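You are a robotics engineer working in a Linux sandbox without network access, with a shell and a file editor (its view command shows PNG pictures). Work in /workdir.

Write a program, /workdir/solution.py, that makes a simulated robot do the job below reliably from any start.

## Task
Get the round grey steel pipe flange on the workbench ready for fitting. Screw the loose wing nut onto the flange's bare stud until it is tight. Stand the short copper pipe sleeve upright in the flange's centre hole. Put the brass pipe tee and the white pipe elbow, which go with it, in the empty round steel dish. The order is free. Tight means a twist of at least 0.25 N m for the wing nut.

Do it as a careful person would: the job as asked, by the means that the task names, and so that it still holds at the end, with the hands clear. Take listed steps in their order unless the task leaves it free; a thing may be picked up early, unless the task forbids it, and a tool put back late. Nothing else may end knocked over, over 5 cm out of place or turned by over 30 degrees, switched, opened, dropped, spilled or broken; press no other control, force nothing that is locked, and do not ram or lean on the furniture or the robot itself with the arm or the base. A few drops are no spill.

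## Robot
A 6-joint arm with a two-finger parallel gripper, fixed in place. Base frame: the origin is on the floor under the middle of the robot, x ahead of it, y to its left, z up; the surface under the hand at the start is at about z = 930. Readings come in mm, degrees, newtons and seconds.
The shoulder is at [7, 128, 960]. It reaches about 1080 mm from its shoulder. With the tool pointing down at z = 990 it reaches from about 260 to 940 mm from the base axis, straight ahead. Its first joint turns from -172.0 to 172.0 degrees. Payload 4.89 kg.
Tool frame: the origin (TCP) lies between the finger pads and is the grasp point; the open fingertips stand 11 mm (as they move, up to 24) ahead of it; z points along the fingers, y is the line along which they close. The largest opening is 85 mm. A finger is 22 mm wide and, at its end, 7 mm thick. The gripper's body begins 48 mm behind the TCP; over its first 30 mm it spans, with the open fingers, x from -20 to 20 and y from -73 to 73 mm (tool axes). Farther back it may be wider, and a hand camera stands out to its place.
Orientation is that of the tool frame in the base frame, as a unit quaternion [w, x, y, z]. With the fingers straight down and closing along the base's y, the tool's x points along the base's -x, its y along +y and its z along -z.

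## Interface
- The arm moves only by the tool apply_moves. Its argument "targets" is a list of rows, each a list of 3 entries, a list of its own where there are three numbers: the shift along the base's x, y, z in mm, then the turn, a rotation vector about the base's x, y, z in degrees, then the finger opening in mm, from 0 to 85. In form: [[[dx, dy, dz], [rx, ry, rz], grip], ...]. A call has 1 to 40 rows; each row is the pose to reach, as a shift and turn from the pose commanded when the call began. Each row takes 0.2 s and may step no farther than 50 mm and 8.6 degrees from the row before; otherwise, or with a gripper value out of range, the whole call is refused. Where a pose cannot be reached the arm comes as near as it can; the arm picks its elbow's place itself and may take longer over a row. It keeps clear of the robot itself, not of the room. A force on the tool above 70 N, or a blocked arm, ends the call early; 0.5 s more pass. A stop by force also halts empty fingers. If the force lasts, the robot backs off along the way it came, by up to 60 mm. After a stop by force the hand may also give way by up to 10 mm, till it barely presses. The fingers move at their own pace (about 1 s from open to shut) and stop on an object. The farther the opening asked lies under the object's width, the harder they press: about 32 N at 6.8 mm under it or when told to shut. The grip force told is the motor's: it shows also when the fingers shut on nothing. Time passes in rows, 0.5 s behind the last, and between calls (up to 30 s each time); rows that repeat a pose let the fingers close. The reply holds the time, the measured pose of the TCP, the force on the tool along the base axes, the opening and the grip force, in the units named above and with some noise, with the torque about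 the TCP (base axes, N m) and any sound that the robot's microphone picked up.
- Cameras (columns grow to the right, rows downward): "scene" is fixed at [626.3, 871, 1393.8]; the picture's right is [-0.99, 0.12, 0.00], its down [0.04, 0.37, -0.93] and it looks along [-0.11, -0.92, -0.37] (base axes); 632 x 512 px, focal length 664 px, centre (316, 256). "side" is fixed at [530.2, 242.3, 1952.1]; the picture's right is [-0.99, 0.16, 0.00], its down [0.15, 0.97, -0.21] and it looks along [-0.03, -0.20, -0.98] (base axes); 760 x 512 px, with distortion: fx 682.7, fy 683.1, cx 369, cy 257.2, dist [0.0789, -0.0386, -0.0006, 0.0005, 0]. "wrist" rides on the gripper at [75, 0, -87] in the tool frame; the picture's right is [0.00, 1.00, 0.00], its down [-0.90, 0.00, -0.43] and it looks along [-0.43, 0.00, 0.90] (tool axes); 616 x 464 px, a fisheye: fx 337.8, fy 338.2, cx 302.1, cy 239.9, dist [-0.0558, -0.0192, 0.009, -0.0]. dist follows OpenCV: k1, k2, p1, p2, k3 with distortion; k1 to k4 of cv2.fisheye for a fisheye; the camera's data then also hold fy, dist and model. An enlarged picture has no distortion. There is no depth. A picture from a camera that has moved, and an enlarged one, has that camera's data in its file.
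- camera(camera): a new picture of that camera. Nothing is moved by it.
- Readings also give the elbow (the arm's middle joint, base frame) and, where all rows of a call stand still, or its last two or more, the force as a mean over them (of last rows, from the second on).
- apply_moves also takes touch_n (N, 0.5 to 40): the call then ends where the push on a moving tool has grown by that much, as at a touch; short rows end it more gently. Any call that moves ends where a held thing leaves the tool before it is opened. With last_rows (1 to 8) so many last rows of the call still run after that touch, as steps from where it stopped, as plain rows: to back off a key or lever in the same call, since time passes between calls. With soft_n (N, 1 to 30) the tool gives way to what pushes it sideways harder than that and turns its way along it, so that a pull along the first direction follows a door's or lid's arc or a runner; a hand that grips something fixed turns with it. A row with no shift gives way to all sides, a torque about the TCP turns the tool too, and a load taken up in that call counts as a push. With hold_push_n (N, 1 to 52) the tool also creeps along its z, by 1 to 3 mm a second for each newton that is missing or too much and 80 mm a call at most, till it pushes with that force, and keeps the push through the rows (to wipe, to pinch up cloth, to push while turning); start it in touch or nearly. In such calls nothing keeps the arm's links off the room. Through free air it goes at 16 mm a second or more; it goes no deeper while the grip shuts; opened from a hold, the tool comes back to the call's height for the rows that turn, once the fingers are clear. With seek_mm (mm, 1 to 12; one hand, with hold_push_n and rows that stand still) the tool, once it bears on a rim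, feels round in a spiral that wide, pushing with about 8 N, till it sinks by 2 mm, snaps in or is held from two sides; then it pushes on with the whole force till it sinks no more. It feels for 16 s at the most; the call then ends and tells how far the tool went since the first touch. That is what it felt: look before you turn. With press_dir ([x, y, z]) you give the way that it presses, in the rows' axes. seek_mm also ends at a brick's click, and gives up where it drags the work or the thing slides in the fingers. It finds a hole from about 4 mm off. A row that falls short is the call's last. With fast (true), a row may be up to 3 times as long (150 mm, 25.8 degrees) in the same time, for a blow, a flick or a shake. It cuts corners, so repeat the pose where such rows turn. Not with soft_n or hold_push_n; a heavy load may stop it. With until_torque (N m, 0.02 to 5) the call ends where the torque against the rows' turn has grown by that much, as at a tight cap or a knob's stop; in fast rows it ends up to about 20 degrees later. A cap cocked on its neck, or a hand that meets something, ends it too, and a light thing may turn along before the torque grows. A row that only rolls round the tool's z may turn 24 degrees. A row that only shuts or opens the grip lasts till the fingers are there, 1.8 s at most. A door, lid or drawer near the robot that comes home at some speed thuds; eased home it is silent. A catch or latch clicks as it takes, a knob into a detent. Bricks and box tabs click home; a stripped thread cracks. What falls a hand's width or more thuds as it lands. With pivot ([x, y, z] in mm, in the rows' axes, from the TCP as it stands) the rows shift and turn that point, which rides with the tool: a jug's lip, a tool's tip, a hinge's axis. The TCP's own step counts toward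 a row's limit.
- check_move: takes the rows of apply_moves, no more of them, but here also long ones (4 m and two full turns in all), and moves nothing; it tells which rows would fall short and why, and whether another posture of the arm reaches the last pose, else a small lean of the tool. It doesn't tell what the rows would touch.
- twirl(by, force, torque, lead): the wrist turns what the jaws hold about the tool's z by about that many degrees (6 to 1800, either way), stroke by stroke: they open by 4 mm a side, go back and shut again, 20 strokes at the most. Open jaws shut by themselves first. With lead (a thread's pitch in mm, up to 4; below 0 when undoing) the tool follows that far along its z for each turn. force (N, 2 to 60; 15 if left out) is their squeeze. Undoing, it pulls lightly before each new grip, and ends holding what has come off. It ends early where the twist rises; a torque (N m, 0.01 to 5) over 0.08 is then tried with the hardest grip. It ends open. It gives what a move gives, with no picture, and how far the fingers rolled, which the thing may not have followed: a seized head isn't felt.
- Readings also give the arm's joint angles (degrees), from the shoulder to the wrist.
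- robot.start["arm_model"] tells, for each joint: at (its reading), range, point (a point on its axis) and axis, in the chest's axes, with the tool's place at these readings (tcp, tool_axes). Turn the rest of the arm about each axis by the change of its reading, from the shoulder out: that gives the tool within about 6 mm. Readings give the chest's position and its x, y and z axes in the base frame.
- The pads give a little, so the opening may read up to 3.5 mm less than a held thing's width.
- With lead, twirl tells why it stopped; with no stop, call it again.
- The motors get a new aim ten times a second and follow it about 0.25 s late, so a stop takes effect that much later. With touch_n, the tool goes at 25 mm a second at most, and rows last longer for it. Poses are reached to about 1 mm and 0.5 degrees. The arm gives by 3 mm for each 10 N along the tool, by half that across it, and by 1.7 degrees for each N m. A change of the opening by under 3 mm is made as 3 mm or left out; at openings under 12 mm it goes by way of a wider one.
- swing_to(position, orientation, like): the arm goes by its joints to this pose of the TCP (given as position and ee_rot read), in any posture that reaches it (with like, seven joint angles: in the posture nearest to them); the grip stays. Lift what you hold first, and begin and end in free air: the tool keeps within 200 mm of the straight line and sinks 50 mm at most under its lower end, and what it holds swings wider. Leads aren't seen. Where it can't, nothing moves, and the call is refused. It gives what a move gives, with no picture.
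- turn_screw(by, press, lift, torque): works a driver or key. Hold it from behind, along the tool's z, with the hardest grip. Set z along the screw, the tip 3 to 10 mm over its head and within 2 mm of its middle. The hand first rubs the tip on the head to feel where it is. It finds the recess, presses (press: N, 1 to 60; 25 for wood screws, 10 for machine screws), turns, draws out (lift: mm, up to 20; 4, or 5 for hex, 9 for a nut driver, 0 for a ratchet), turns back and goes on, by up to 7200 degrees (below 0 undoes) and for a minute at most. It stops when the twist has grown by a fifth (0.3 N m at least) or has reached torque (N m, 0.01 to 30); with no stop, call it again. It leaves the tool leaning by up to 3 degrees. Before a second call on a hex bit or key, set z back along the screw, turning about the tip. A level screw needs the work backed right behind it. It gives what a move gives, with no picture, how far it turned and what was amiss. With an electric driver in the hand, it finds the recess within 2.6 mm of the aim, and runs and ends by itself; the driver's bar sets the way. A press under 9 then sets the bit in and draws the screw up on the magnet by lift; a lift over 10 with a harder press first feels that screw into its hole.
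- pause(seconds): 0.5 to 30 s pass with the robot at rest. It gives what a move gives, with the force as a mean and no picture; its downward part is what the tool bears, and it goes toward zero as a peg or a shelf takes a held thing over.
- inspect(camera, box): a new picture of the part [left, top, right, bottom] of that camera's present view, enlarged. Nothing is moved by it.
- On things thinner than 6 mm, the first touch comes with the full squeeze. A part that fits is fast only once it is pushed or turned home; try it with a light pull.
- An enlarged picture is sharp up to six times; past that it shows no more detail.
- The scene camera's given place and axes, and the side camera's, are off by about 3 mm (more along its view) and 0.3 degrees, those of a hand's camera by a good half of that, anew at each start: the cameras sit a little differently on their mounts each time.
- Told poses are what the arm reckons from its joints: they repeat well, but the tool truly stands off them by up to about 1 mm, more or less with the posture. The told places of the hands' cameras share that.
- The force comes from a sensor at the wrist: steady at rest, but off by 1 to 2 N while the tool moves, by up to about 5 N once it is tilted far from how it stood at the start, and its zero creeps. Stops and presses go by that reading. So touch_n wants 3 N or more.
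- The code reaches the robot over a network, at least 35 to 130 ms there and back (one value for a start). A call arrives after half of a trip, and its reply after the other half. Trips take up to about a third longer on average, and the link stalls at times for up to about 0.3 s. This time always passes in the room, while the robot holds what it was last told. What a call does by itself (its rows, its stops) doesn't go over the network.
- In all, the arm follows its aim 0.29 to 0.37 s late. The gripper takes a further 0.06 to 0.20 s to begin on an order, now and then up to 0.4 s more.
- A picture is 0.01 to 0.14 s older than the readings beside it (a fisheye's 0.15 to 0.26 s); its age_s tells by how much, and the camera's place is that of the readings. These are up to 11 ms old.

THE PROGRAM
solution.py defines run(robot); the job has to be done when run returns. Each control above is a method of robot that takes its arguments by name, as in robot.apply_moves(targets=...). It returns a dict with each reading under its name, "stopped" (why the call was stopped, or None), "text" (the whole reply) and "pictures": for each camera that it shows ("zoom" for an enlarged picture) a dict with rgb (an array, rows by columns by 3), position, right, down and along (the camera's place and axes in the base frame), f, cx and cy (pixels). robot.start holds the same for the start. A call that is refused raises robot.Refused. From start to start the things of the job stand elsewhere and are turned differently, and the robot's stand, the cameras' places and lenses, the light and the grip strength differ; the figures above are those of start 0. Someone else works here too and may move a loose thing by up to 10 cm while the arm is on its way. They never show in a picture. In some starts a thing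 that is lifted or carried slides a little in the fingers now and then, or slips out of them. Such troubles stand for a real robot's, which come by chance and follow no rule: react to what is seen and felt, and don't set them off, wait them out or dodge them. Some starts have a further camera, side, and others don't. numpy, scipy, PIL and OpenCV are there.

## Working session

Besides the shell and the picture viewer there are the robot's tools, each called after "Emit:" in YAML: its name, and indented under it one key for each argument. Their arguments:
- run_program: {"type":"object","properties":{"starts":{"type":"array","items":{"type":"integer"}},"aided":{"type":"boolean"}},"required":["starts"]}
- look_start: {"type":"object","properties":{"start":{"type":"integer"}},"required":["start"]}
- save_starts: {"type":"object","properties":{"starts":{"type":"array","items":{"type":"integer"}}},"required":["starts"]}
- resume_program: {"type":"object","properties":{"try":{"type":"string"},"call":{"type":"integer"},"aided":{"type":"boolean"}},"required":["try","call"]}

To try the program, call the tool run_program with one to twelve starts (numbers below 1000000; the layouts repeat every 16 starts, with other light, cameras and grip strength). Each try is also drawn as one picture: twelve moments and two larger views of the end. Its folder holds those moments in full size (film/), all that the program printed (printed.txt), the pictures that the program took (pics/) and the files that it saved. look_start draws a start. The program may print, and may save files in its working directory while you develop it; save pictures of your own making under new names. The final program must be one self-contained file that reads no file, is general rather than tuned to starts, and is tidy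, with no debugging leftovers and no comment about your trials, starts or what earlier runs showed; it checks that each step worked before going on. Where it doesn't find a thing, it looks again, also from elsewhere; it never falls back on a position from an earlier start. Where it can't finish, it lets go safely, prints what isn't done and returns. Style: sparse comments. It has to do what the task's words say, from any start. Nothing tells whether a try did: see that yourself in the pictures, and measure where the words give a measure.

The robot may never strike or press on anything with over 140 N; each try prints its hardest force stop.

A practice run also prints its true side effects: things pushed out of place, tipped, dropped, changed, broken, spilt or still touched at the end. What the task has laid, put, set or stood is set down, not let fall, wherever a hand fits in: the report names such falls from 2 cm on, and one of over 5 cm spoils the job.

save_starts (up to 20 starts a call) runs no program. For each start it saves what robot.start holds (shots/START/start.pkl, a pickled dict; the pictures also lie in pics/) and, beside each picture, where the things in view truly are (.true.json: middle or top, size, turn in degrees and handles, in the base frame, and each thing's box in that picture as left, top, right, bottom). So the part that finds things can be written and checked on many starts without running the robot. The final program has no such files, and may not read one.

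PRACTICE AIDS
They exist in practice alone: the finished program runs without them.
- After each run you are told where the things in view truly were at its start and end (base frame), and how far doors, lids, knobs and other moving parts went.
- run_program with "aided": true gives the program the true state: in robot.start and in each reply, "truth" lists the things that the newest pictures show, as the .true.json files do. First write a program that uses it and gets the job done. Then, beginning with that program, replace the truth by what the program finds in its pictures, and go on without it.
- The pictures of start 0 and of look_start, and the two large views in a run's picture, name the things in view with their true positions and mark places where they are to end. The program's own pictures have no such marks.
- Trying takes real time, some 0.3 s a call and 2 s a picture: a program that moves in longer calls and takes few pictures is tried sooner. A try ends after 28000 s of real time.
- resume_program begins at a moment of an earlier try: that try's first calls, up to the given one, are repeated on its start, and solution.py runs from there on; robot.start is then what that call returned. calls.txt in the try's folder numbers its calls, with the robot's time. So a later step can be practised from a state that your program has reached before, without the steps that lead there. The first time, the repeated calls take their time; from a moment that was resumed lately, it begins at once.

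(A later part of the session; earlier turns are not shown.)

```bash
cd /workdir; head -120 runs/017_start1/log.txt | cut -c1-170
```

```text
#2 t2 survey
  id p003 flange OK [689.1 162.9 930. ] yaw -162 up 1.0 s 0.58 c 0.92 err [-1.9 -0.1] tilt 0
  id p004 dish no [681.4 155.1 930. ] yaw -0 up 1.0 s 0.28 c 0.92
  id p005 nut OK [540.3 249.3 930. ] yaw -180 up 1.0 s 0.61 c 0.53 err [ 0.3 -0.7] tilt 0
  id p006 sleeve OK [434.6 180.6 940.5] yaw 2 up 1.0 s 0.75 c 0.60 err [1.6 0.6] tilt 0
  id p007 tee OK [404.6 417.1 937.9] yaw -160 up 1.0 s 0.74 c 0.70 err [0.6 5.1] tilt 0
  id p008 elbow OK [389.7  80.9 940.1] yaw -55 up 1.0 s 0.56 c 0.86 err [1.7 1.9] tilt 0
  id p014 dish OK [853.2  29.1 930. ] yaw 2 up 1.0 s 0.64 c 0.94 err [-6.8  9.1] tilt 0
  id p021 flange no [693.7 162.8 930. ] yaw -162 up 1.0 s 0.42 c 0.95
  id p023 flange no [693.7 162.8 930. ] yaw -162 up 1.0 s 0.42 c 0.95
  id p024 flange no [854.4 253.5 930. ] yaw -148 up 1.0 s 0.08 c 0.43
  id p025 flange no [874.2  91.4 930. ] yaw 18 up 1.0 s 0.09 c 0.22
  id p027 flange OK [692.9 163.3 930. ] yaw -162 up 1.0 s 0.54 c 0.95 err [1.9 0.3] tilt 0
  id p028 flange no [693.7 162.9 930. ] yaw -162 up 1.0 s 0.41 c 0.95
#45 t56 survey
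  id p030 flange OK [689.3 162.8 930. ] yaw -162 up 1.0 s 0.58 c 0.92 err [-1.7 -0.2] tilt 0
  id p031 flange no [693.9 162.6 930. ] yaw -162 up 1.0 s 0.42 c 0.95
  id p032 flange no [693.9 162.6 930. ] yaw -162 up 1.0 s 0.42 c 0.95
  id p034 flange no [694.  162.5 930. ] yaw -162 up 1.0 s 0.42 c 0.94
  id p035 flange no [853.4 252.1 930. ] yaw -148 up 1.0 s 0.08 c 0.49
  id p036 flange no [694.9  65.4 930. ] yaw -94 up 1.0 s 0.07 c 0.17
  id p038 flange OK [692.7 163.1 930. ] yaw -162 up 1.0 s 0.57 c 0.95 err [1.7 0.1] tilt 0
  id p039 flange no [693.7 162.8 930. ] yaw -162 up 1.0 s 0.42 c 0.95
#63 t80 survey
  id p041 flange OK [689.1 162.6 930. ] yaw -162 up 1.0 s 0.57 c 0.92 err [-1.9 -0.4] tilt 0
  id p042 flange no [693.3 162.7 930. ] yaw -162 up 1.0 s 0.43 c 0.95
  id p043 flange no [693.4 162.8 930. ] yaw -162 up 1.0 s 0.43 c 0.95
  id p045 flange no [693.4 162.7 930. ] yaw -162 up 1.0 s 0.43 c 0.94
  id p046 flange no [852.9 251.9 930. ] yaw -148 up 1.0 s 0.08 c 0.32
  id p047 flange no [875.4  90.4 930. ] yaw 20 up 1.0 s 0.08 c 0.22
  id p049 flange OK [692.8 163.2 930. ] yaw -162 up 1.0 s 0.57 c 0.94 err [1.8 0.2] tilt 0
  id p050 flange no [693.8 162.6 930. ] yaw -162 up 1.0 s 0.41 c 0.95
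#81 t105 survey
  id p052 flange OK [689.3 162.6 930. ] yaw -162 up 1.0 s 0.58 c 0.92 err [-1.7 -0.4] tilt 0
  id p053 flange no [693.7 162.9 930. ] yaw -162 up 1.0 s 0.42 c 0.95
#87 t117 stow elbow
  id p054 dish OK [860.4  17.2 930. ] yaw -1 up 1.0 s 0.45 c 0.98 err [ 0.4 -2.8] tilt 0
  id p055 elbow OK [391.   80.7 940.1] yaw -56 up 1.0 s 0.47 c 0.81 err [3.  1.7] tilt 0
#91 t124 pick elbow
  grasp (array([383.9,  82.1, 957.4,  79. ,   0. ]), 27.0, 0) 0.1s
  id p056 elbow no [384.   64.9 940.1] yaw -45 up 1.0 s 0.08 c 0.00
  !! pick the elbow has moved
  !! stow the elbow has moved
  id p057 elbow no [379.7  71.2 940.1] yaw -171 up 1.0 s 0.10 c 0.01
  id p059 elbow OK [394.6  10.6 940.1] yaw -49 up 1.0 s 0.47 c 0.85 err [2.6 2.6] tilt 0
  id p060 elbow OK [395.7  10.5 940.1] yaw -51 up 1.0 s 0.46 c 0.80 err [3.7 2.5] tilt 0
#101 t139 stow elbow
  id p061 dish OK [861.2  17.7 930. ] yaw -1 up 1.0 s 0.46 c 0.99 err [ 1.2 -2.3] tilt 0
  id p062 elbow OK [395.5  10.3 940.1] yaw -51 up 1.0 s 0.46 c 0.79 err [3.5 2.3] tilt 0
#105 t147 pick elbow
  grasp (array([388.3,  11. , 957.4,  83.9,   0. ]), 27.0, 0) 0.1s
  id p063 elbow OK [392.   10.1 940.1] yaw -47 up 1.0 s 0.42 c 0.72 err [0.  2.1] tilt 0
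  dish place [861.6  10.3 960.4   0.    0. ] [ 0.4 -7.5] 0.4s
  id p064 dish OK [861.3  18.5 930. ] yaw 4 up 1.0 s 0.73 c 0.92 err [ 1.3 -1.5] tilt 0
   #115 t172 touc=4 [861.6  11.  963.3] F [ 0.4 -0.3  0.6] Tz 0.02 w 26.1 R 11: touch yaw 0 
#115 t172 let_go
  id p065 elbow OK [863.6   2.7 942.1] yaw -133 up 1.0 s 0.45 c 0.60 err [ 2.6 -2.3] tilt 0
#119 t178 stow tee
  id p066 dish OK [861.1  17.1 930. ] yaw 2 up 1.0 s 0.46 c 0.99 err [ 1.1 -2.9] tilt 0
  id p067 tee OK [404.3 418.6 937.9] yaw -160 up 1.0 s 0.67 c 0.80 err [0.3 6.6] tilt 0
#123 t186 pick tee
  grasp (array([406.3, 413.3, 955.1,  19.8,   0. ]), 27.2, 0) 0.1s
  id p068 tee OK [402.7 418.3 937.9] yaw -160 up 1.0 s 0.61 c 0.89 err [-1.3  6.3] tilt 0
   #129 t196  [ 404.5  413.3 1001. ] F [ 0.7 -0.4  0.1] Tz 0.00 w 0.0 R 4: the held thing left the tool; the commanded p yaw 20 
  !! pick the tee slipped out
  !! stow the tee slipped out
  id p069 tee OK [404.6 417.  937.9] yaw -158 up 1.0 s 0.67 c 0.83 err [-0.4  6. ] tilt 0
#133 t202 stow tee
  id p070 dish no [860.8  16.7 930. ] yaw 1 up 1.0 s 0.43 c 0.98
  id p072 dish no [860.7  16.6 930. ] yaw 0 up 1.0 s 0.42 c 0.99
  id p073 dish no [1019.3  112.6  930. ] yaw 3 up 1.0 s 0.15 c 0.64
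  id p074 dish no [ 903.  -160.3  930. ] yaw -4 up 1.0 s 0.12 c 0.63
  !! stow there is no safe way there
  id p075 tee OK [404.7 417.  937.9] yaw -158 up 1.0 s 0.68 c 0.83 err [-0.3  6. ] tilt 0
#143 t217 stow tee
  id p076 dish no [860.9  16.7 930. ] yaw 0 up 1.0 s 0.42 c 0.99
  id p078 dish no [861.5  17.8 930. ] yaw 2 up 1.0 s 0.41 c 0.99
  id p079 dish no [1018.6  111.9  930. ] yaw 3 up 1.0 s 0.15 c 0.58
  id p080 dish no [ 900.9 -155.7  930. ] yaw -2 up 1.0 s 0.12 c 0.57
  !! stow there is no safe way there
  id p081 tee OK [404.4 417.  937.9] yaw -158 up 1.0 s 0.67 c 0.83 err [-0.6  6. ] tilt 0
#153 t230 stow tee
  id p082 dish no [860.8  16.9 930. ] yaw 1 up 1.0 s 0.43 c 0.98
  id p084 dish no [860.8  16.8 930. ] yaw 0 up 1.0 s 0.42 c 0.99
  id p085 dish no [1020.2  113.4  930. ] yaw 3 up 1.0 s 0.16 c 0.59
  id p086 dish no [ 883.  -151.3  930. ] yaw 1 up 1.0 s 0.15 c 0.71
  !! stow there is no safe way there
  id p087 tee OK [404.8 417.  937.9] yaw -158 up 1.0 s 0.68 c 0.82 err [-0.2  6. ] tilt 0
#163 t244 stow tee
  id p088 dish OK [861.1  17.4 930. ] yaw 4 up 1.0 s 0.45 c 0.96 err [ 1.1 -2.6] tilt 0
  id p089 tee OK [404.5 417.2 937.9] yaw -158 up 1.0 s 0.67 c 0.85 err [-0.5  6.2] tilt 0
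#167 t254 pick tee
  grasp (array([406.7, 411.9, 955.1,  22.3,   0. ]), 27.2, 0) 0.0s
  id p090 tee OK [402.9 416.8 937.9] yaw -158 up 1.0 s 0.60 c 0.85 err [-2.1  5.8] tilt 0
  dish place [851.5  36.3 959.4 -60.   -8. ] [-9.6 18.9] 0.8s
  id p091 dish OK [860.8  18.5 930. ] yaw 3 up 1.0 s 0.73 c 0.91 err [ 0.8 -1.5] tilt 0
   #177 t276 touc=4 [851.6  36.8 962.9] F [ 0.7 -0.6  0.8] Tz 0.00 w 26.7 R 11: touch yaw -60 
#177 t276 let_go
  id p092 tee OK [856.4  41.3 939.9] yaw 121 up 1.0 s 0.69 c 1.00 err [6.4 0.3] tilt 8
  id p093 flange no [693.7 162.9 930. ] yaw -162 up 1.0 s 0.42 c 0.95
  id p095 flange no [693.7 162.9 930. ] yaw -162 up 1.0 s 0.42 c 0.95
  id p096 flange no [861.5 239.3 930. ] yaw 109 up 1.0 s 0.08 c 0.37
  id p097 flange no [874.2  91.  930. ] yaw 18 up 1.0 s 0.08 c 0.23
  id p099 flange OK [692.7 163.  930. ] yaw -162 up 1.0 s 0.55 c 0.95 err [1.7 0. ] tilt 0
  id p100 flange no [693.8 162.8 930. ] yaw -162 up 1.0 s 0.42 c 0.95
#193 t296 survey
  id p102 flange OK [689.3 162.8 930. ] yaw -162 up 1.0 s 0.58 c 0.92 err [-1.7 -0.2] tilt 0
  id p103 flange no [693.6 162.9 930. ] yaw -162 up 1.0 s 0.42 c 0.95
  id p104 nut OK [542.2 250.3 930. ] yaw -0 up 1.0 s 0.72 c 0.97 err [2.2 0.3] tilt 0
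  id p105 flange no [693.7 162.7 930. ] yaw -162 up 1.0 s 0.43 c 0.95
  id p107 flange no [693.6 162.7 930. ] yaw -162 up 1.0 s 0.42 c 0.95
  id p108 flange no [853.4 253.1 930. ] yaw -147 up 1.0 s 0.09 c 0.44
  id p109 flange no [853.1 201.9 930. ] yaw -177 up 1.0 s 0.07 c 0.30
  id p111 flange OK [692.5 163.1 930. ] yaw -162 up 1.0 s 0.56 c 0.95 err [1.5 0.1] tilt 0
  id p112 flange no [693.7 162.8 930. ] yaw -162 up 1.0 s 0.42 c 0.95
#213 t324 survey
  id p114 flange OK [689.4 162.6 930. ] yaw -162 up 1.0 s 0.59 c 0.92 err [-1.6 -0.4] tilt 0
  id p115 flange no [693.6 162.8 930. ] yaw -162 up 1.0 s 0.42 c 0.94
  id p116 nut OK [542.  250.5 930. ] yaw -0 up 1.0 s 0.74 c 0.98 err [2.  0.5] tilt 0
  id p117 flange no [693.6 162.8 930. ] yaw -162 up 1.0 s 0.43 c 0.94
```

```bash
cd /workdir; cut -c1-150 runs/017_start0/log.txt
```

```text
#2 t2 survey
  id p003 flange OK [642.3 202.4 930. ] yaw -91 up 1.0 s 0.68 c 0.89 err [-0.7 -2.6] tilt 0
  id p004 dish no [636.2 193.7 930. ] yaw -0 up 1.0 s 0.27 c 0.91
  id p005 nut OK [489.5 197.6 930. ] yaw 0 up 1.0 s 0.62 c 0.54 err [-0.5 -2.4] tilt 0
  id p006 sleeve OK [510.7 231.8 940.5] yaw -1 up 1.0 s 0.74 c 0.88 err [-0.3 -2.2] tilt 0
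  id p007 tee OK [532.7 162.8 937.9] yaw 163 up 1.0 s 0.74 c 0.99 err [1.7 3.8] tilt 0
  id p008 elbow OK [439.7 -60.6 940.1] yaw -17 up 1.0 s 0.69 c 0.82 err [-0.3 -1.6] tilt 0
  id p017 dish OK [819.8 -80.8 930. ] yaw 2 up 1.0 s 0.79 c 0.95 err [-0.2 -2.8] tilt 0
  id p021 flange OK [642.8 203.  930. ] yaw -91 up 1.0 s 0.73 c 0.97 err [-0.2 -2. ] tilt 0
  lens [-0.2  1.3  0. ] post [ 292.5 -223.5  960. ]
#41 t54 stow elbow
  id p025 dish OK [819.7 -78.7 930. ] yaw -2 up 1.0 s 0.83 c 0.99 err [-0.3 -0.7] tilt 0
  id p026 elbow OK [439.6 -58.3 940.1] yaw -17 up 1.0 s 0.69 c 0.86 err [-0.4  0.7] tilt 0
#45 t65 pick elbow
  grasp (array([431.9, -59.1, 957. , -61.5,  10. ]), 27.0, 10) 0.1s
  id p027 elbow OK [440.2 -58.7 940.1] yaw -17 up 1.0 s 0.68 c 0.85 err [0.2 0.3] tilt 0
  dish place [811.9 -72.3 961.3  30.   10. ] [-7.8  6.4] 0.4s
  id p028 dish OK [819.5 -78.3 930. ] yaw 2 up 1.0 s 0.78 c 0.94 err [-0.5 -0.3] tilt 0
   #56 t95 touc=4 [811.9 -72.2 962.5] F [ 0.7 -1.   0.4] Tz 0.01 w 26.5 R 12: touch yaw 30 
#56 t95 let_go
  id p029 elbow OK [811.  -64.7 942.1] yaw 75 up 1.0 s 0.59 c 0.47 err [-1.   0.3] tilt 0
#60 t101 stow tee
  id p030 dish OK [819.6 -78.7 930. ] yaw 0 up 1.0 s 0.72 c 0.96 err [-0.4 -0.7] tilt 0
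  id p031 tee OK [532.9 164.6 937.9] yaw 163 up 1.0 s 0.78 c 1.00 err [1.9 5.6] tilt 0
#64 t106 pick tee
  grasp (array([531.2, 159.2, 955.1, -17.3,   0. ]), 27.2, 0) 0.1s
  id p032 tee OK [533.2 164.6 937.9] yaw 163 up 1.0 s 0.77 c 1.00 err [2.2 5.6] tilt 0
  dish place [825.9 -91.8 961.  -90.   16. ] [  6.3 -13.1] 0.8s
  id p033 dish OK [820.1 -78.4 930. ] yaw -0 up 1.0 s 0.63 c 0.91 err [ 0.1 -0.4] tilt 0
   #74 t128 touc=4 [826.4 -91.4 963.2] F [0.4 1.2 1.8] Tz -0.03 w 26.7 R 11: touch yaw -90 
#74 t128 let_go
  id p034 tee OK [830.6 -94.7 939.9] yaw 86 up 1.0 s 0.78 c 1.00 err [ 5.6 -0.7] tilt 0
  id p035 flange OK [642.8 204.3 930. ] yaw -91 up 1.0 s 0.74 c 0.97 err [-0.2 -0.7] tilt 0
  id p036 nut OK [490.1 199.6 930. ] yaw -0 up 1.0 s 0.76 c 0.90 err [ 0.1 -0.4] tilt 0
#82 t143 slip_nut_on
#82 t143 pick nut
  grasp (array([490.1, 199.6, 956.7,  -0.2,   0. ]), 16.0, 0) 0.0s
  id p037 nut OK [489.9 199.8 930. ] yaw 180 up 1.0 s 0.69 c 0.73 err [-0.1 -0.2] tilt 0
  id p038 flange OK [642.9 204.6 930. ] yaw -91 up 1.0 s 0.78 c 0.94 err [-0.1 -0.4] tilt 0
  slide p039 [ 0.   0.4 26.5] pitch -0.2 s 0.63 err [ -0.   -0.3 -10.2] tilt 0
   #93 t160 touc=4 [644.1 240.8 978.9] F [ 0.4 -0.5  0.1] Tz 0.03 w 15.5 R 9: touch yaw 89 
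#93 t160 let_go
  id p040 flange OK [643.4 204.3 930. ] yaw -91 up 1.0 s 0.72 c 0.97 err [ 0.4 -0.7] tilt 0
  id p041 nut OK [644.  240.4 953. ] yaw 89 up 1.0 s 0.60 c 0.98 err [ 0.  -0.6] tilt 0
  id p042 flange OK [643.2 204.  930. ] yaw -91 up 1.0 s 0.70 c 0.98 err [ 0.2 -1. ] tilt 0
#100 t170 screw
   #102 t178 touc=4 [643.9 240.1 987.5] F [ 0.3 -0.4  0.2] Tz -0.01 w 10.8 R 8: touch yaw 89 
   #103 t182 hold=5 unti=0.12 [644.1 240.6 986.8] F [0.3 2.6 6.8] Tz 0.06 w 11.6  yaw -113 
   #106 t188 touc=4 [644.1 240.2 986.7] F [ 0.6 -0.5  0.3] Tz 0.00 w 10.8 R 7: touch yaw 87 
   #107 t192 hold=5 unti=0.12 [644.1 240.7 986.2] F [0.3 2.4 4.2] Tz 0.05 w 11.6  yaw -113 
   #110 t198 touc=4 [644.5 239.7 986.2] F [0.4 0.5 0.5] Tz -0.01 w 10.8 R 7: touch yaw 87 
   #111 t203 hold=5 unti=0.12 [644.2 240.3 985.6] F [0.6 3.3 4. ] Tz 0.04 w 11.2  yaw -113 
   #114 t209 touc=4 [644.1 240.1 985.6] F [0.6 0.7 0. ] Tz 0.01 w 10.8 R 7: touch yaw 87 
   #115 t213 hold=5 unti=0.12 [644.3 240.7 985.2] F [1.2 2.5 4.2] Tz 0.02 w 11.6  yaw -113 
   #118 t219 touc=4 [644.3 240.4 985. ] F [ 0.  -0.4  0.4] Tz 0.00 w 10.8 R 7: touch yaw 87 
   #119 t224 hold=5 unti=0.12 [644.4 240.9 984.5] F [-0.7  0.2  6.1] Tz 0.02 w 11.6  yaw -113 
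   #122 t231 touc=4 [644.4 240.1 984.8] F [-0.4  0.8  0.2] Tz 0.00 w 10.8 R 7: touch yaw 87 
   #123 t236 hold=5 unti=0.12 [644.5 240.6 984. ] F [-0.6  0.4  6.2] Tz 0.02 w 11.6  yaw -113 
   #126 t241 touc=4 [644.3 239.9 984.1] F [ 0.  -0.3  0.2] Tz 0.01 w 10.8 R 8: touch yaw 87 
   #127 t246 hold=5 unti=0.12 [644.5 240.9 983.4] F [0.5 3.1 3.9] Tz 0.03 w 11.6  yaw -113 
   #130 t252 touc=4 [645.  239.5 983.3] F [-0.1  0.6 -0.1] Tz 0.00 w 10.8 R 7: touch yaw 87 
   #131 t256 hold=5 unti=0.12 [644.3 240.  982.8] F [-1.3 -0.4  6.1] Tz 0.02 w 11.6  yaw -112 
   #134 t262 touc=4 [644.1 239.9 982.9] F [-0.3 -0.1  0.6] Tz 0.00 w 10.8 R 7: touch yaw 87 
   #135 t268 hold=12 unti=0.12 [644.5 241.1 982.1] F [-1.1  2.6 11.8] Tz 0.02 w 11.2  yaw -112 
   #138 t274 touc=4 [644.2 240.1 982.4] F [0.4 0.8 0.2] Tz -0.02 w 10.8 R 7: touch yaw 87 
   #139 t282 hold=12 unti=0.12 [644.5 240.6 981.3] F [-2.2  1.3 12.2] Tz 0.02 w 11.2  yaw -112 
   #142 t288 touc=4 [644.1 239.5 981.6] F [0. 0. 0.] Tz -0.01 w 10.8 R 8: touch yaw 87 
   #143 t294 hold=12 unti=0.12 [644.3 240.1 980.9] F [-1.6  3.  10.3] Tz 0.02 w 11.2  yaw -112 
   #146 t300 touc=4 [644.5 239.6 981. ] F [0.2 0.1 0.7] Tz -0.01 w 10.8 R 7: touch yaw 87 
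   #147 t306 hold=12 unti=0.12 [644.4 240.9 980.8] F [-0.1 -0.7  0. ] Tz -0.02 w 10.8 R 24: the torque grew by the amount asked; the com yaw -90 
#147 t306 tighten
   #150 t309 hold=34.0 [644.1 241.  980.6] F [-5.9 -1.  31. ] Tz -0.02 w 7.6  yaw -75 
   #151 t310 hold=34.0 [644.2 240.9 980.5] F [-6.6 -1.2 35.8] Tz 0.06 w 7.6  yaw -78 
   #152 t312 hold=34.0 [644.2 241.  980.5] F [-6.5 -0.8 32.6] Tz 0.04 w 7.6  yaw -81 
   #153 t313 hold=34.0 [644.1 241.1 980.4] F [-6.7 -0.7 35.4] Tz 0.14 w 7.6  yaw -84 
   #154 t314 hold=34.0 [644.1 241.1 980.4] F [-7.  -1.6 35.2] Tz 0.21 w 8.0  yaw -87 
   #155 t316 hold=34.0 [644.2 241.  980.4] F [-6.  -1.  32.4] Tz 0.29 w 8.0  yaw -90 
   #156 t317 hold=34.0 [644.2 241.  980.4] F [-6.8 -0.9 34.7] Tz 0.40 w 8.0  yaw -93 
   #157 t318 hold=34.0 [644.2 241.  980.4] F [-6.2 -1.3 32.5] Tz 0.50 w 8.0  yaw -95 
   #158 t319 hold=34.0 [644.3 241.  980.4] F [-6.8 -0.7 34.7] Tz 0.07 w 7.6  yaw -94 
  id p043 nut OK [644.2 240.3 945. ] yaw 95 up 1.0 s 0.53 c 0.99 err [ 0.2 -0.7] tilt 0
#163 t328 seat sleeve
  id p044 flange OK [643.  204.4 930. ] yaw -92 up 1.0 s 0.72 c 0.97 err [ 0.  -0.6] tilt 0
  id p045 sleeve OK [510.7 233.7 940.5] yaw 3 up 1.0 s 0.77 c 0.61 err [-0.3 -0.3] tilt 0
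#167 t334 pick sleeve
  grasp (array([510.7, 233.7, 966.2,   3.5,   0. ]), 16.0, 0) 0.2s
  id p046 sleeve OK [511.2 234.  940.5] yaw 7 up 1.0 s 0.74 c 0.80 err [ 0.2 -0. ] tilt 0
  id p047 flange OK [642.9 204.6 930. ] yaw -92 up 1.0 s 0.70 c 0.81 err [-0.1 -0.4] tilt 0
  slide p048 [-0.1  0.5 26.3] pitch -0.2 s 0.69 err [-0.1 -0.3 -0.4] tilt 0
#178 t351 let_go
  id p049 sleeve OK [643.  203.6 940.5] yaw 2 up 1.0 s 0.83 c 0.99 err [ 0.  -0.4] tilt 0
  id p050 elbow OK [809.3 -62.1 942.1] yaw 78 up 1.0 s 0.60 c 0.53 err [-0.7 -0.1] tilt 0
  id p051 tee OK [830.6 -94.6 939.9] yaw 86 up 1.0 s 0.77 c 1.00 err [ 5.6 -0.6] tilt 0
  id p052 nut OK [644.4 240.4 945. ] yaw 95 up 1.0 s 0.52 c 0.99 err [ 0.4 -0.6] tilt 0
  id p053 sleeve OK [643.  203.6 940.5] yaw 6 up 1.0 s 0.83 c 0.91 err [ 0.  -0.4] tilt 0
```

```bash
cd /workdir; for s in 2 4; do echo == $s; grep -v "hold=5\|hold=12\|touc=4.* w 10.8" runs/017_start$s/log.txt | cut -c1-140; done
```

```text
== 2
#2 t3 survey
  id p003 nut no [617.4  81.9 938.7] yaw -3 up 0.0 s 0.23 c 0.27
  id p004 nut no [499.2 -51.2 930. ] yaw 63 up 1.0 s 0.22 c 0.00
  id p005 nut no [595.3  46.1 938.7] yaw 159 up 0.0 s 0.23 c 0.48
  id p006 sleeve OK [498.6 -50.3 940.5] yaw 2 up 1.0 s 0.64 c 1.00 err [-0.4 -1.3] tilt 0
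  id p007 tee OK [462.5 342.2 937.9] yaw 46 up 1.0 s 0.75 c 0.83 err [ 4.5 -1.8] tilt 0
  id p008 elbow OK [616.4  61.8 940.1] yaw -116 up 1.0 s 0.70 c 0.78 err [ 1.4 -1.2] tilt 0
  id p010 nut OK [590.2 198.9 930. ] yaw -0 up 1.0 s 0.65 c 0.84 err [ 0.2 -1.1] tilt 0
  id p015 flange OK [769.7 127.6 930. ] yaw -90 up 1.0 s 0.52 c 0.91 err [-0.3 -2.4] tilt 0
  id p020 dish OK [909.4 -32.1 930. ] yaw 2 up 1.0 s 0.71 c 0.94 err [-0.6 -2.1] tilt 0
  id p023 flange OK [769.  129.7 930. ] yaw -90 up 1.0 s 0.55 c 0.96 err [-1.  -0.3] tilt 0
  lens [-0.6  0.8  2.7] post [ 370.  -211.5  960. ]
#43 t56 stow elbow
  id p027 dish OK [910.1 -30.  930. ] yaw 2 up 1.0 s 0.77 c 0.98 err [0.1 0. ] tilt 0
  id p028 elbow OK [615.7  63.2 940.1] yaw -116 up 1.0 s 0.69 c 0.75 err [0.7 0.2] tilt 0
#47 t69 pick elbow
  grasp (array([613.3,  70. , 957.4,  19.1,   0. ]), 27.0, 0) 0.1s
  id p029 elbow OK [616.   62.8 940.1] yaw -116 up 1.0 s 0.66 c 0.69 err [ 1.  -0.2] tilt 0
  dish place [910.1 -37.4 960.3   0.    0. ] [ 0.  -7.5] 0.4s
  id p030 dish OK [910.4 -29.9 930. ] yaw 0 up 1.0 s 0.81 c 0.85 err [0.4 0.1] tilt 0
   #57 t89 touc=4 [910.5 -37.1 962. ] F [-0.6  0.2  0.7] Tz 0.01 w 26.0 R 12: touch yaw 0 
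#57 t89 let_go
  id p031 elbow OK [910.3 -43.9 942.1] yaw -134 up 1.0 s 0.56 c 0.51 err [ 0.3 -0.9] tilt 0
#61 t97 stow tee
  id p032 dish OK [910.2 -29.9 930. ] yaw 2 up 1.0 s 0.70 c 0.99 err [0.2 0.1] tilt 0
  id p033 tee OK [462.1 340.3 937.9] yaw 45 up 1.0 s 0.75 c 1.00 err [ 4.1 -3.7] tilt 0
#65 t107 pick tee
  grasp (array([458.1, 344.3, 955.1,  45.5,   0. ]), 27.2, 0) 0.1s
  id p034 tee OK [462.5 340.3 937.9] yaw 46 up 1.0 s 0.77 c 0.89 err [ 4.5 -3.7] tilt 0
  dish place [899.5  -6.2 968.5 -60.   24. ] [-10.7  23.7] 0.7s
  id p035 dish OK [910.  -29.9 930. ] yaw 13 up 1.0 s 0.58 c 0.77 err [0.  0.1] tilt 0
#75 t128 let_go
  id p036 tee OK [897.2 -11.6 951.3] yaw 127 up 0.0 s 0.52 c 0.82 err [-4.8 -1.6] tilt 38
  id p037 flange OK [770.  130.1 930. ] yaw -90 up 1.0 s 0.63 c 0.97 err [0.  0.1] tilt 0
  id p038 nut OK [589.9 200.4 930. ] yaw -0 up 1.0 s 0.76 c 0.97 err [-0.1  0.4] tilt 0
#83 t146 slip_nut_on
#83 t146 pick nut
  grasp (array([589.9, 200.4, 956.7,  -0.3,   0. ]), 16.0, 0) 0.0s
  id p039 nut OK [589.7 200.  930. ] yaw -0 up 1.0 s 0.68 c 0.80 err [-0.3  0. ] tilt 0
  id p040 flange OK [770.3 130.3 930. ] yaw -90 up 1.0 s 0.63 c 0.93 err [0.3 0.3] tilt 0
  slide p041 [-0.1 -0.4 26.9] pitch -0.1 s 0.54 err [ 0.6 -0.1 -9.9] tilt 0
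   #94 t162 touc=4 [770.2 166.2 979.5] F [-0.4  0.1  0.7] Tz 0.01 w 15.6 R 9: touch yaw 70 
#94 t162 let_go
  id p042 flange OK [769.9 130.1 930. ] yaw -90 up 1.0 s 0.59 c 0.97 err [-0.1  0.1] tilt 0
  id p043 nut OK [770.2 166.2 953. ] yaw 70 up 1.0 s 0.60 c 0.98 err [0.2 0.2] tilt 0
  id p044 flange OK [770.  130.4 930. ] yaw -90 up 1.0 s 0.60 c 0.96 err [0.  0.4] tilt 0
#101 t174 screw
#148 t305 tighten
   #151 t308 hold=34.0 [769.8 165.7 980.9] F [-4.6  0.  30. ] Tz 0.04 w 7.2  yaw -93 
   #152 t310 hold=34.0 [769.8 165.7 980.8] F [-5.  -0.7 33.5] Tz 0.16 w 7.2  yaw -96 
   #153 t311 hold=34.0 [769.7 165.7 980.7] F [-5.2 -0.7 33.7] Tz 0.17 w 7.5  yaw -99 
   #154 t312 hold=34.0 [769.7 165.9 980.7] F [-5.   0.1 33.9] Tz 0.21 w 7.5  yaw -101 
   #155 t313 hold=34.0 [769.7 166.  980.7] F [-5.3  0.  33.9] Tz 0.37 w 8.1  yaw -105 
   #156 t315 hold=34.0 [769.8 166.  980.6] F [-5.3 -0.8 33.7] Tz 0.40 w 8.1  yaw -107 
   #157 t316 hold=34.0 [769.7 166.  980.6] F [-5.2 -0.4 33.6] Tz 0.43 w 8.1  yaw -110 
   #158 t317 hold=34.0 [769.7 166.  980.6] F [-5.5 -0.4 33.9] Tz 0.44 w 8.1  yaw -114 
   #159 t318 hold=34.0 [769.7 166.  980.6] F [-5.3 -0.3 33.1] Tz 0.47 w 8.5  yaw -116 
   #160 t320 hold=34.0 [769.7 166.  980.6] F [-5.4 -0.5 33.4] Tz 0.01 w 8.1  yaw -115 
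  id p045 nut OK [770.2 166.5 945. ] yaw 75 up 1.0 s 0.58 c 0.99 err [0.2 0.5] tilt 0
#165 t328 seat sleeve
  id p046 flange OK [770.2 130.5 930. ] yaw -90 up 1.0 s 0.61 c 0.96 err [0.2 0.5] tilt 0
  id p047 sleeve OK [499.2 -48.8 940.5] yaw 9 up 1.0 s 0.78 c 0.99 err [0.2 0.2] tilt 0
#169 t336 pick sleeve
  grasp (array([496.2, -49.3, 965.9,   8.5,  10. ]), 16.0, 10) 0.2s
  id p048 sleeve OK [499.5 -49.2 940.5] yaw 2 up 1.0 s 0.76 c 0.99 err [ 0.5 -0.2] tilt 0
  !! pick the sleeve was not gripped properly
  !! seat the sleeve was not gripped properly
  id p049 sleeve no [517.  -64.3 937.8] yaw 88 up 0.0 s 0.10 c 0.00
  id p051 sleeve OK [509.4  12.6 940.5] yaw 5 up 1.0 s 0.75 c 0.84 err [ 0.4 -0.4] tilt 0
  id p052 sleeve OK [508.9  12.7 940.5] yaw 8 up 1.0 s 0.74 c 0.85 err [-0.1 -0.3] tilt 0
#183 t360 seat sleeve
  id p053 flange OK [770.1 130.3 930. ] yaw -90 up 1.0 s 0.61 c 0.97 err [0.1 0.3] tilt 0
  id p054 sleeve OK [509.3  12.9 940.5] yaw 7 up 1.0 s 0.73 c 0.99 err [ 0.3 -0.1] tilt 0
#187 t367 pick sleeve
  grasp (array([509.3,  12.9, 966.2,   7.4,   0. ]), 16.0, 0) 0.2s
  id p055 sleeve OK [509.1  12.5 940.5] yaw 3 up 1.0 s 0.74 c 0.99 err [ 0.1 -0.5] tilt 0
   #194 t379  [ 666.1   83.1 1012.7] F [-0.9 -0.2 -0.2] Tz 0.00 w 0.0 R 10: the held thing left the tool; the commanded  yaw 57 
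  !! seat the sleeve slipped out
  id p056 sleeve no [664.2  75.6 937.8] yaw 105 up 0.0 s 0.21 c 0.00
  id p058 sleeve OK [623.2  63.9 940.5] yaw -7 up 1.0 s 0.72 c 0.74 err [0.2 0.9] tilt 0
  id p059 sleeve OK [623.2  63.7 940.5] yaw 3 up 1.0 s 0.75 c 0.95 err [0.2 0.7] tilt 0
#203 t391 seat sleeve
  id p060 flange OK [770.1 130.7 930. ] yaw -90 up 1.0 s 0.60 c 0.94 err [0.1 0.7] tilt 0
  id p061 sleeve OK [623.1  63.5 940.5] yaw 8 up 1.0 s 0.74 c 0.96 err [0.1 0.5] tilt 0
#207 t397 pick sleeve
  grasp (array([623.1,  63.5, 966.2,   8. ,   0. ]), 16.0, 0) 0.2s
  id p062 sleeve OK [623.4  63.5 940.5] yaw -2 up 1.0 s 0.72 c 0.92 err [0.4 0.5] tilt 0
  id p063 flange OK [770.2 130.6 930. ] yaw -90 up 1.0 s 0.63 c 0.82 err [0.2 0.6] tilt 0
  slide p064 [ 0.3 -0.1 26. ] pitch -0.0 s 0.66 err [0.7 0.  0.4] tilt 0
#218 t415 let_go
  id p065 sleeve OK [770.4 131.  940.5] yaw 5 up 1.0 s 0.73 c 1.00 err [-0.6  1. ] tilt 0
  id p066 elbow OK [910.5 -45.2 942.1] yaw -133 up 1.0 s 0.54 c 0.39 err [ 0.5 -0.2] tilt 0
  id p067 tee OK [897.8 -12.  951.3] yaw 126 up 0.0 s 0.54 c 0.89 err [-4.2 -2. ] tilt 38
  id p068 nut OK [770.2 166.5 945. ] yaw 75 up 1.0 s 0.58 c 0.99 err [0.2 0.5] tilt 0
  id p069 sleeve OK [770.6 130.9 940.5] yaw 6 up 1.0 s 0.75 c 1.00 err [-0.4  0.9] tilt 0
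== 4
#2 t2 survey
  id p003 flange OK [711.6 252.3 930. ] yaw -138 up 1.0 s 0.58 c 0.77 err [-0.4 -0.7] tilt 0
  id p004 nut no [503.8 300.9 930. ] yaw 82 up 1.0 s 0.23 c 0.00
  id p005 sleeve OK [500.9 294.  940.5] yaw -3 up 1.0 s 0.77 c 0.96 err [-1.1 -1. ] tilt 0
  id p006 tee OK [495.5 466.9 937.9] yaw -121 up 1.0 s 0.80 c 0.71 err [-6.5  2.9] tilt 0
  id p007 elbow OK [424.9 -79.5 940.1] yaw 149 up 1.0 s 0.68 c 0.83 err [-1.1 -3.5] tilt 0
  id p009 nut OK [589.5 248.5 930. ] yaw 0 up 1.0 s 0.68 c 0.81 err [-0.5 -1.5] tilt 0
  id p016 dish OK [910.5  18.8 930. ] yaw 1 up 1.0 s 0.67 c 0.93 err [ 0.5 -1.2] tilt 0
  id p021 flange OK [710.7 251.3 930. ] yaw -138 up 1.0 s 0.75 c 0.94 err [-1.3 -1.7] tilt 0
  lens [-1.2  1.5  0.4] post [ 402.1 -197.8  960. ]
#41 t53 stow elbow
  id p025 dish OK [909.7  20.6 930. ] yaw -0 up 1.0 s 0.80 c 1.00 err [-0.3  0.6] tilt 0
  id p026 elbow OK [425.9 -78.  940.1] yaw 149 up 1.0 s 0.67 c 0.77 err [-0.1 -2. ] tilt 0
#45 t71 pick elbow
  grasp (array([432.9, -76.3, 957.4, -76.4,   0. ]), 27.0, 0) 0.1s
  id p027 elbow no [438.8 -83.6 940.1] yaw -127 up 1.0 s 0.16 c 0.14
  !! pick the elbow has moved
  !! stow the elbow has moved
  id p028 elbow no [438.2 -83.9 940.1] yaw -125 up 1.0 s 0.20 c 0.10
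  id p030 elbow OK [ 470.7 -106.8  940.1] yaw 144 up 1.0 s 0.68 c 0.72 err [-1.3 -0.8] tilt 0
  id p031 elbow OK [ 470.9 -106.6  940.1] yaw 144 up 1.0 s 0.67 c 0.70 err [-1.1 -0.6] tilt 0
#55 t88 stow elbow
  id p032 dish OK [909.7  20.7 930. ] yaw 2 up 1.0 s 0.78 c 0.98 err [-0.3  0.7] tilt 0
  id p033 elbow OK [ 471.  -106.6  940.1] yaw 144 up 1.0 s 0.68 c 0.65 err [-1.  -0.6] tilt 0
#61 t111 pick elbow
  grasp (array([465.1, -87.5, 957.7, -35.9,   0. ]), 20.4, 0) 0.1s
  id p034 elbow OK [ 471.2 -107.1  940.1] yaw 144 up 1.0 s 0.58 c 0.69 err [-0.8 -1.1] tilt 0
  dish place [884.7  21.1 960.3   0.    0. ] [-25.1   0.4] 0.4s
  id p035 dish OK [909.8  20.3 930. ] yaw 1 up 1.0 s 0.85 c 0.87 err [-0.2  0.3] tilt 0
   #72 t137 touc=4 [885.1  21.  963.2] F [-1.3  0.   0.4] Tz -0.01 w 16.6 R 11: touch yaw -0 
#72 t137 let_go
  id p036 elbow OK [899.6   9.6 942.1] yaw -179 up 1.0 s 0.51 c 0.51 err [-0.4 -0.4] tilt 0
#76 t145 stow tee
  id p037 dish OK [909.8  20.4 930. ] yaw -2 up 1.0 s 0.69 c 1.00 err [-0.2  0.4] tilt 0
  id p038 tee OK [496.8 466.8 937.9] yaw -121 up 1.0 s 0.79 c 0.89 err [-5.2  2.8] tilt 0
#80 t152 pick tee
  grasp (array([501.7, 463.9, 955.1,  59. ,   0. ]), 27.2, 0) 0.1s
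  id p039 tee OK [497.3 467.4 937.9] yaw -121 up 1.0 s 0.81 c 0.89 err [-4.7  3.4] tilt 0
   #86 t162  [ 501.9  464.9 1000.8] F [-0.8 -0.6  0.1] Tz -0.01 w 0.0 R 4: the held thing left the tool; the commanded p yaw 59 
  !! pick the tee slipped out
  !! stow the tee slipped out
  id p040 tee OK [497.1 456.6 937.9] yaw -120 up 1.0 s 0.78 c 0.89 err [-4.9  2.6] tilt 0
#90 t170 stow tee
  id p041 dish OK [909.8  20.7 930. ] yaw -1 up 1.0 s 0.68 c 0.99 err [-0.2  0.7] tilt 0
  id p042 tee OK [496.9 456.8 937.9] yaw -120 up 1.0 s 0.78 c 0.89 err [-5.1  2.8] tilt 0
#94 t179 pick tee
  grasp (array([501.9, 454. , 955.1,  59.8,   0. ]), 27.2, 0) 0.1s
  id p043 tee OK [497.2 457.2 937.9] yaw -120 up 1.0 s 0.81 c 0.88 err [-4.8  3.2] tilt 0
  dish place [930.6  20.7 959.2   0.    8. ] [20.8  0. ] 0.7s
  id p044 dish OK [909.7  20.3 930. ] yaw 3 up 1.0 s 0.68 c 0.88 err [-0.3  0.3] tilt 0
   #104 t202 touc=4 [930.6  20.4 961.4] F [-0.8 -0.2  0.8] Tz 0.02 w 26.9 R 12: touch yaw 0 
#104 t202 let_go
  id p045 tee OK [931.6  26.3 939.9] yaw 176 up 1.0 s 0.77 c 1.00 err [-0.4  6.3] tilt 0
  id p046 flange OK [711.7 252.9 930. ] yaw -138 up 1.0 s 0.75 c 0.94 err [-0.3 -0.1] tilt 0
  id p047 nut OK [589.6 250.2 930. ] yaw 0 up 1.0 s 0.75 c 0.95 err [-0.4  0.2] tilt 0
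#112 t221 slip_nut_on
#112 t221 pick nut
  grasp (array([589.6, 250.2, 956.7,   0.1,   0. ]), 16.0, 0) 0.0s
  id p048 nut OK [589.9 250.2 930. ] yaw -180 up 1.0 s 0.67 c 0.79 err [-0.1  0.2] tilt 0
  id p049 flange OK [711.8 253.1 930. ] yaw -138 up 1.0 s 0.78 c 0.95 err [-0.2  0.1] tilt 0
  slide p050 [ 0.3  0.  26.7] pitch -0.1 s 0.53 err [ 0.3 -0.1 -9.4] tilt 0
   #123 t237 touc=4 [739.4 277.6 979.1] F [-1.9 -0.3  1.8] Tz 0.01 w 15.7 R 9: touch yaw 42 
#123 t237 let_go
  id p051 flange OK [711.9 253.  930. ] yaw -138 up 1.0 s 0.71 c 0.93 err [-0.1 -0. ] tilt 0
  id p052 nut OK [738.6 276.9 953. ] yaw 42 up 1.0 s 0.59 c 0.99 err [-0.4 -0.1] tilt 0
  id p053 flange OK [711.6 252.9 930. ] yaw -138 up 1.0 s 0.73 c 0.93 err [-0.4 -0.1] tilt 0
#130 t247 screw
   #132 t255 touc=4 [738.1 276.8 987.9] F [-1.4  0.8  1.6] Tz 0.00 w 10.9 R 7: touch yaw 42 
   #136 t265 touc=4 [738.2 276.7 987.2] F [-0.5 -0.2  1.8] Tz 0.02 w 10.9 R 7: touch yaw 87 
   #140 t276 touc=4 [738.7 276.7 986.6] F [-1.2 -0.4  1.5] Tz 0.01 w 10.9 R 7: touch yaw 87 
   #144 t286 touc=4 [738.3 276.7 986.2] F [-1.6 -0.5  1.2] Tz 0.00 w 10.9 R 7: touch yaw 87 
   #148 t296 touc=4 [738.4 276.9 985.5] F [-0.9  0.   1.7] Tz 0.02 w 10.9 R 7: touch yaw 87 
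   #152 t306 touc=4 [738.3 276.8 985.1] F [-0.7 -0.6  1.1] Tz 0.01 w 10.9 R 8: touch yaw 87 
   #156 t318 touc=4 [738.8 276.7 984.2] F [-1.  -0.4  2.1] Tz 0.02 w 10.9 R 8: touch yaw 87 
   #160 t328 touc=4 [738.2 276.8 983.8] F [-0.9 -0.3  1.5] Tz 0.01 w 10.9 R 7: touch yaw 87 
   #164 t338 touc=4 [738.1 276.3 983.2] F [-1.4 -0.3  2.3] Tz 0.01 w 10.9 R 7: touch yaw 87 
   #168 t348 touc=4 [738.5 277.  982.6] F [-1.4 -0.2  2. ] Tz 0.01 w 10.9 R 8: touch yaw 87 
   #172 t361 touc=4 [738.8 277.  982. ] F [-1.6  0.3  2. ] Tz -0.01 w 10.9 R 7: touch yaw 87 
   #176 t374 touc=4 [739.2 276.4 981.4] F [-1.2  0.4  1.8] Tz 0.00 w 10.9 R 8: touch yaw 87 
   #180 t387 touc=4 [738.2 276.9 980.7] F [-1.6 -0.1  1.9] Tz -0.01 w 10.9 R 7: touch yaw 87 
#181 t389 tighten
   #184 t392 hold=34.0 [738.1 276.8 980.5] F [-5.8 -1.7 30.3] Tz 0.02 w 7.7  yaw 62 
   #185 t394 hold=34.0 [738.1 276.9 980.4] F [-6.5 -0.6 32.9] Tz 0.10 w 7.7  yaw 59 
   #186 t395 hold=34.0 [738.2 277.1 980.4] F [-6.2 -1.4 35.3] Tz 0.10 w 7.7  yaw 56 
   #187 t396 hold=34.0 [738.3 277.2 980.4] F [-5.9 -0.8 32.9] Tz 0.26 w 7.7  yaw 53 
   #188 t398 hold=34.0 [738.3 277.2 980.3] F [-6.1 -1.6 33.8] Tz 0.29 w 7.7  yaw 50 
   #189 t399 hold=34.0 [738.3 277.2 980.3] F [-6.4 -1.2 34.9] Tz 0.30 w 7.7  yaw 47 
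   #190 t400 hold=34.0 [738.3 277.2 980.3] F [-5.7 -1.2 33.9] Tz 0.33 w 8.0  yaw 45 
   #191 t401 hold=34.0 [738.2 277.2 980.2] F [-6.4 -1.7 33. ] Tz 0.43 w 8.0  yaw 42 
   #192 t402 hold=34.0 [738.3 277.2 980.2] F [-5.9 -1.3 33. ] Tz 0.54 w 8.0  yaw 39 
   #193 t404 hold=34.0 [738.2 277.2 980.2] F [-6.1 -1.6 33.1] Tz -0.01 w 7.7  yaw 40 
  id p054 nut OK [738.  276.8 945. ] yaw 49 up 1.0 s 0.56 c 0.99 err [-1.  -0.2] tilt 0
#198 t413 seat sleeve
  id p055 flange OK [711.5 253.  930. ] yaw -138 up 1.0 s 0.72 c 0.92 err [-0.5  0. ] tilt 0
  id p056 sleeve OK [501.8 295.1 940.5] yaw 8 up 1.0 s 0.74 c 0.82 err [-0.2  0.1] tilt 0
#202 t420 pick sleeve
  grasp (array([501.8, 295.1, 966.2,   7.9,   0. ]), 16.0, 0) 0.2s
  id p057 sleeve OK [502.2 295.1 940.5] yaw -2 up 1.0 s 0.74 c 0.98 err [0.2 0.1] tilt 0
  id p058 flange OK [711.4 253.  930. ] yaw -138 up 1.0 s 0.71 c 0.84 err [-0.6  0. ] tilt 0
  slide p059 [ 0.5 -0.1 25.7] pitch 0.2 s 0.62 err [-0.5 -0.1  0.5] tilt 0
#213 t438 let_go
  id p060 sleeve OK [711.2 252.5 940.5] yaw 0 up 1.0 s 0.81 c 1.00 err [ 0.2 -0.5] tilt 0
  id p061 elbow OK [901.7   3.4 942.1] yaw -179 up 1.0 s 0.56 c 0.60 err [-0.3 -0.6] tilt 0
  id p062 tee OK [931.7  26.3 939.9] yaw 176 up 1.0 s 0.79 c 1.00 err [-0.3  6.3] tilt 0
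  id p063 nut OK [738.3 277.  945. ] yaw 49 up 1.0 s 0.56 c 0.98 err [-0.7  0. ] tilt 0
  id p064 sleeve OK [711.1 252.7 940.5] yaw -0 up 1.0 s 0.81 c 1.00 err [ 0.1 -0.3] tilt 0
```

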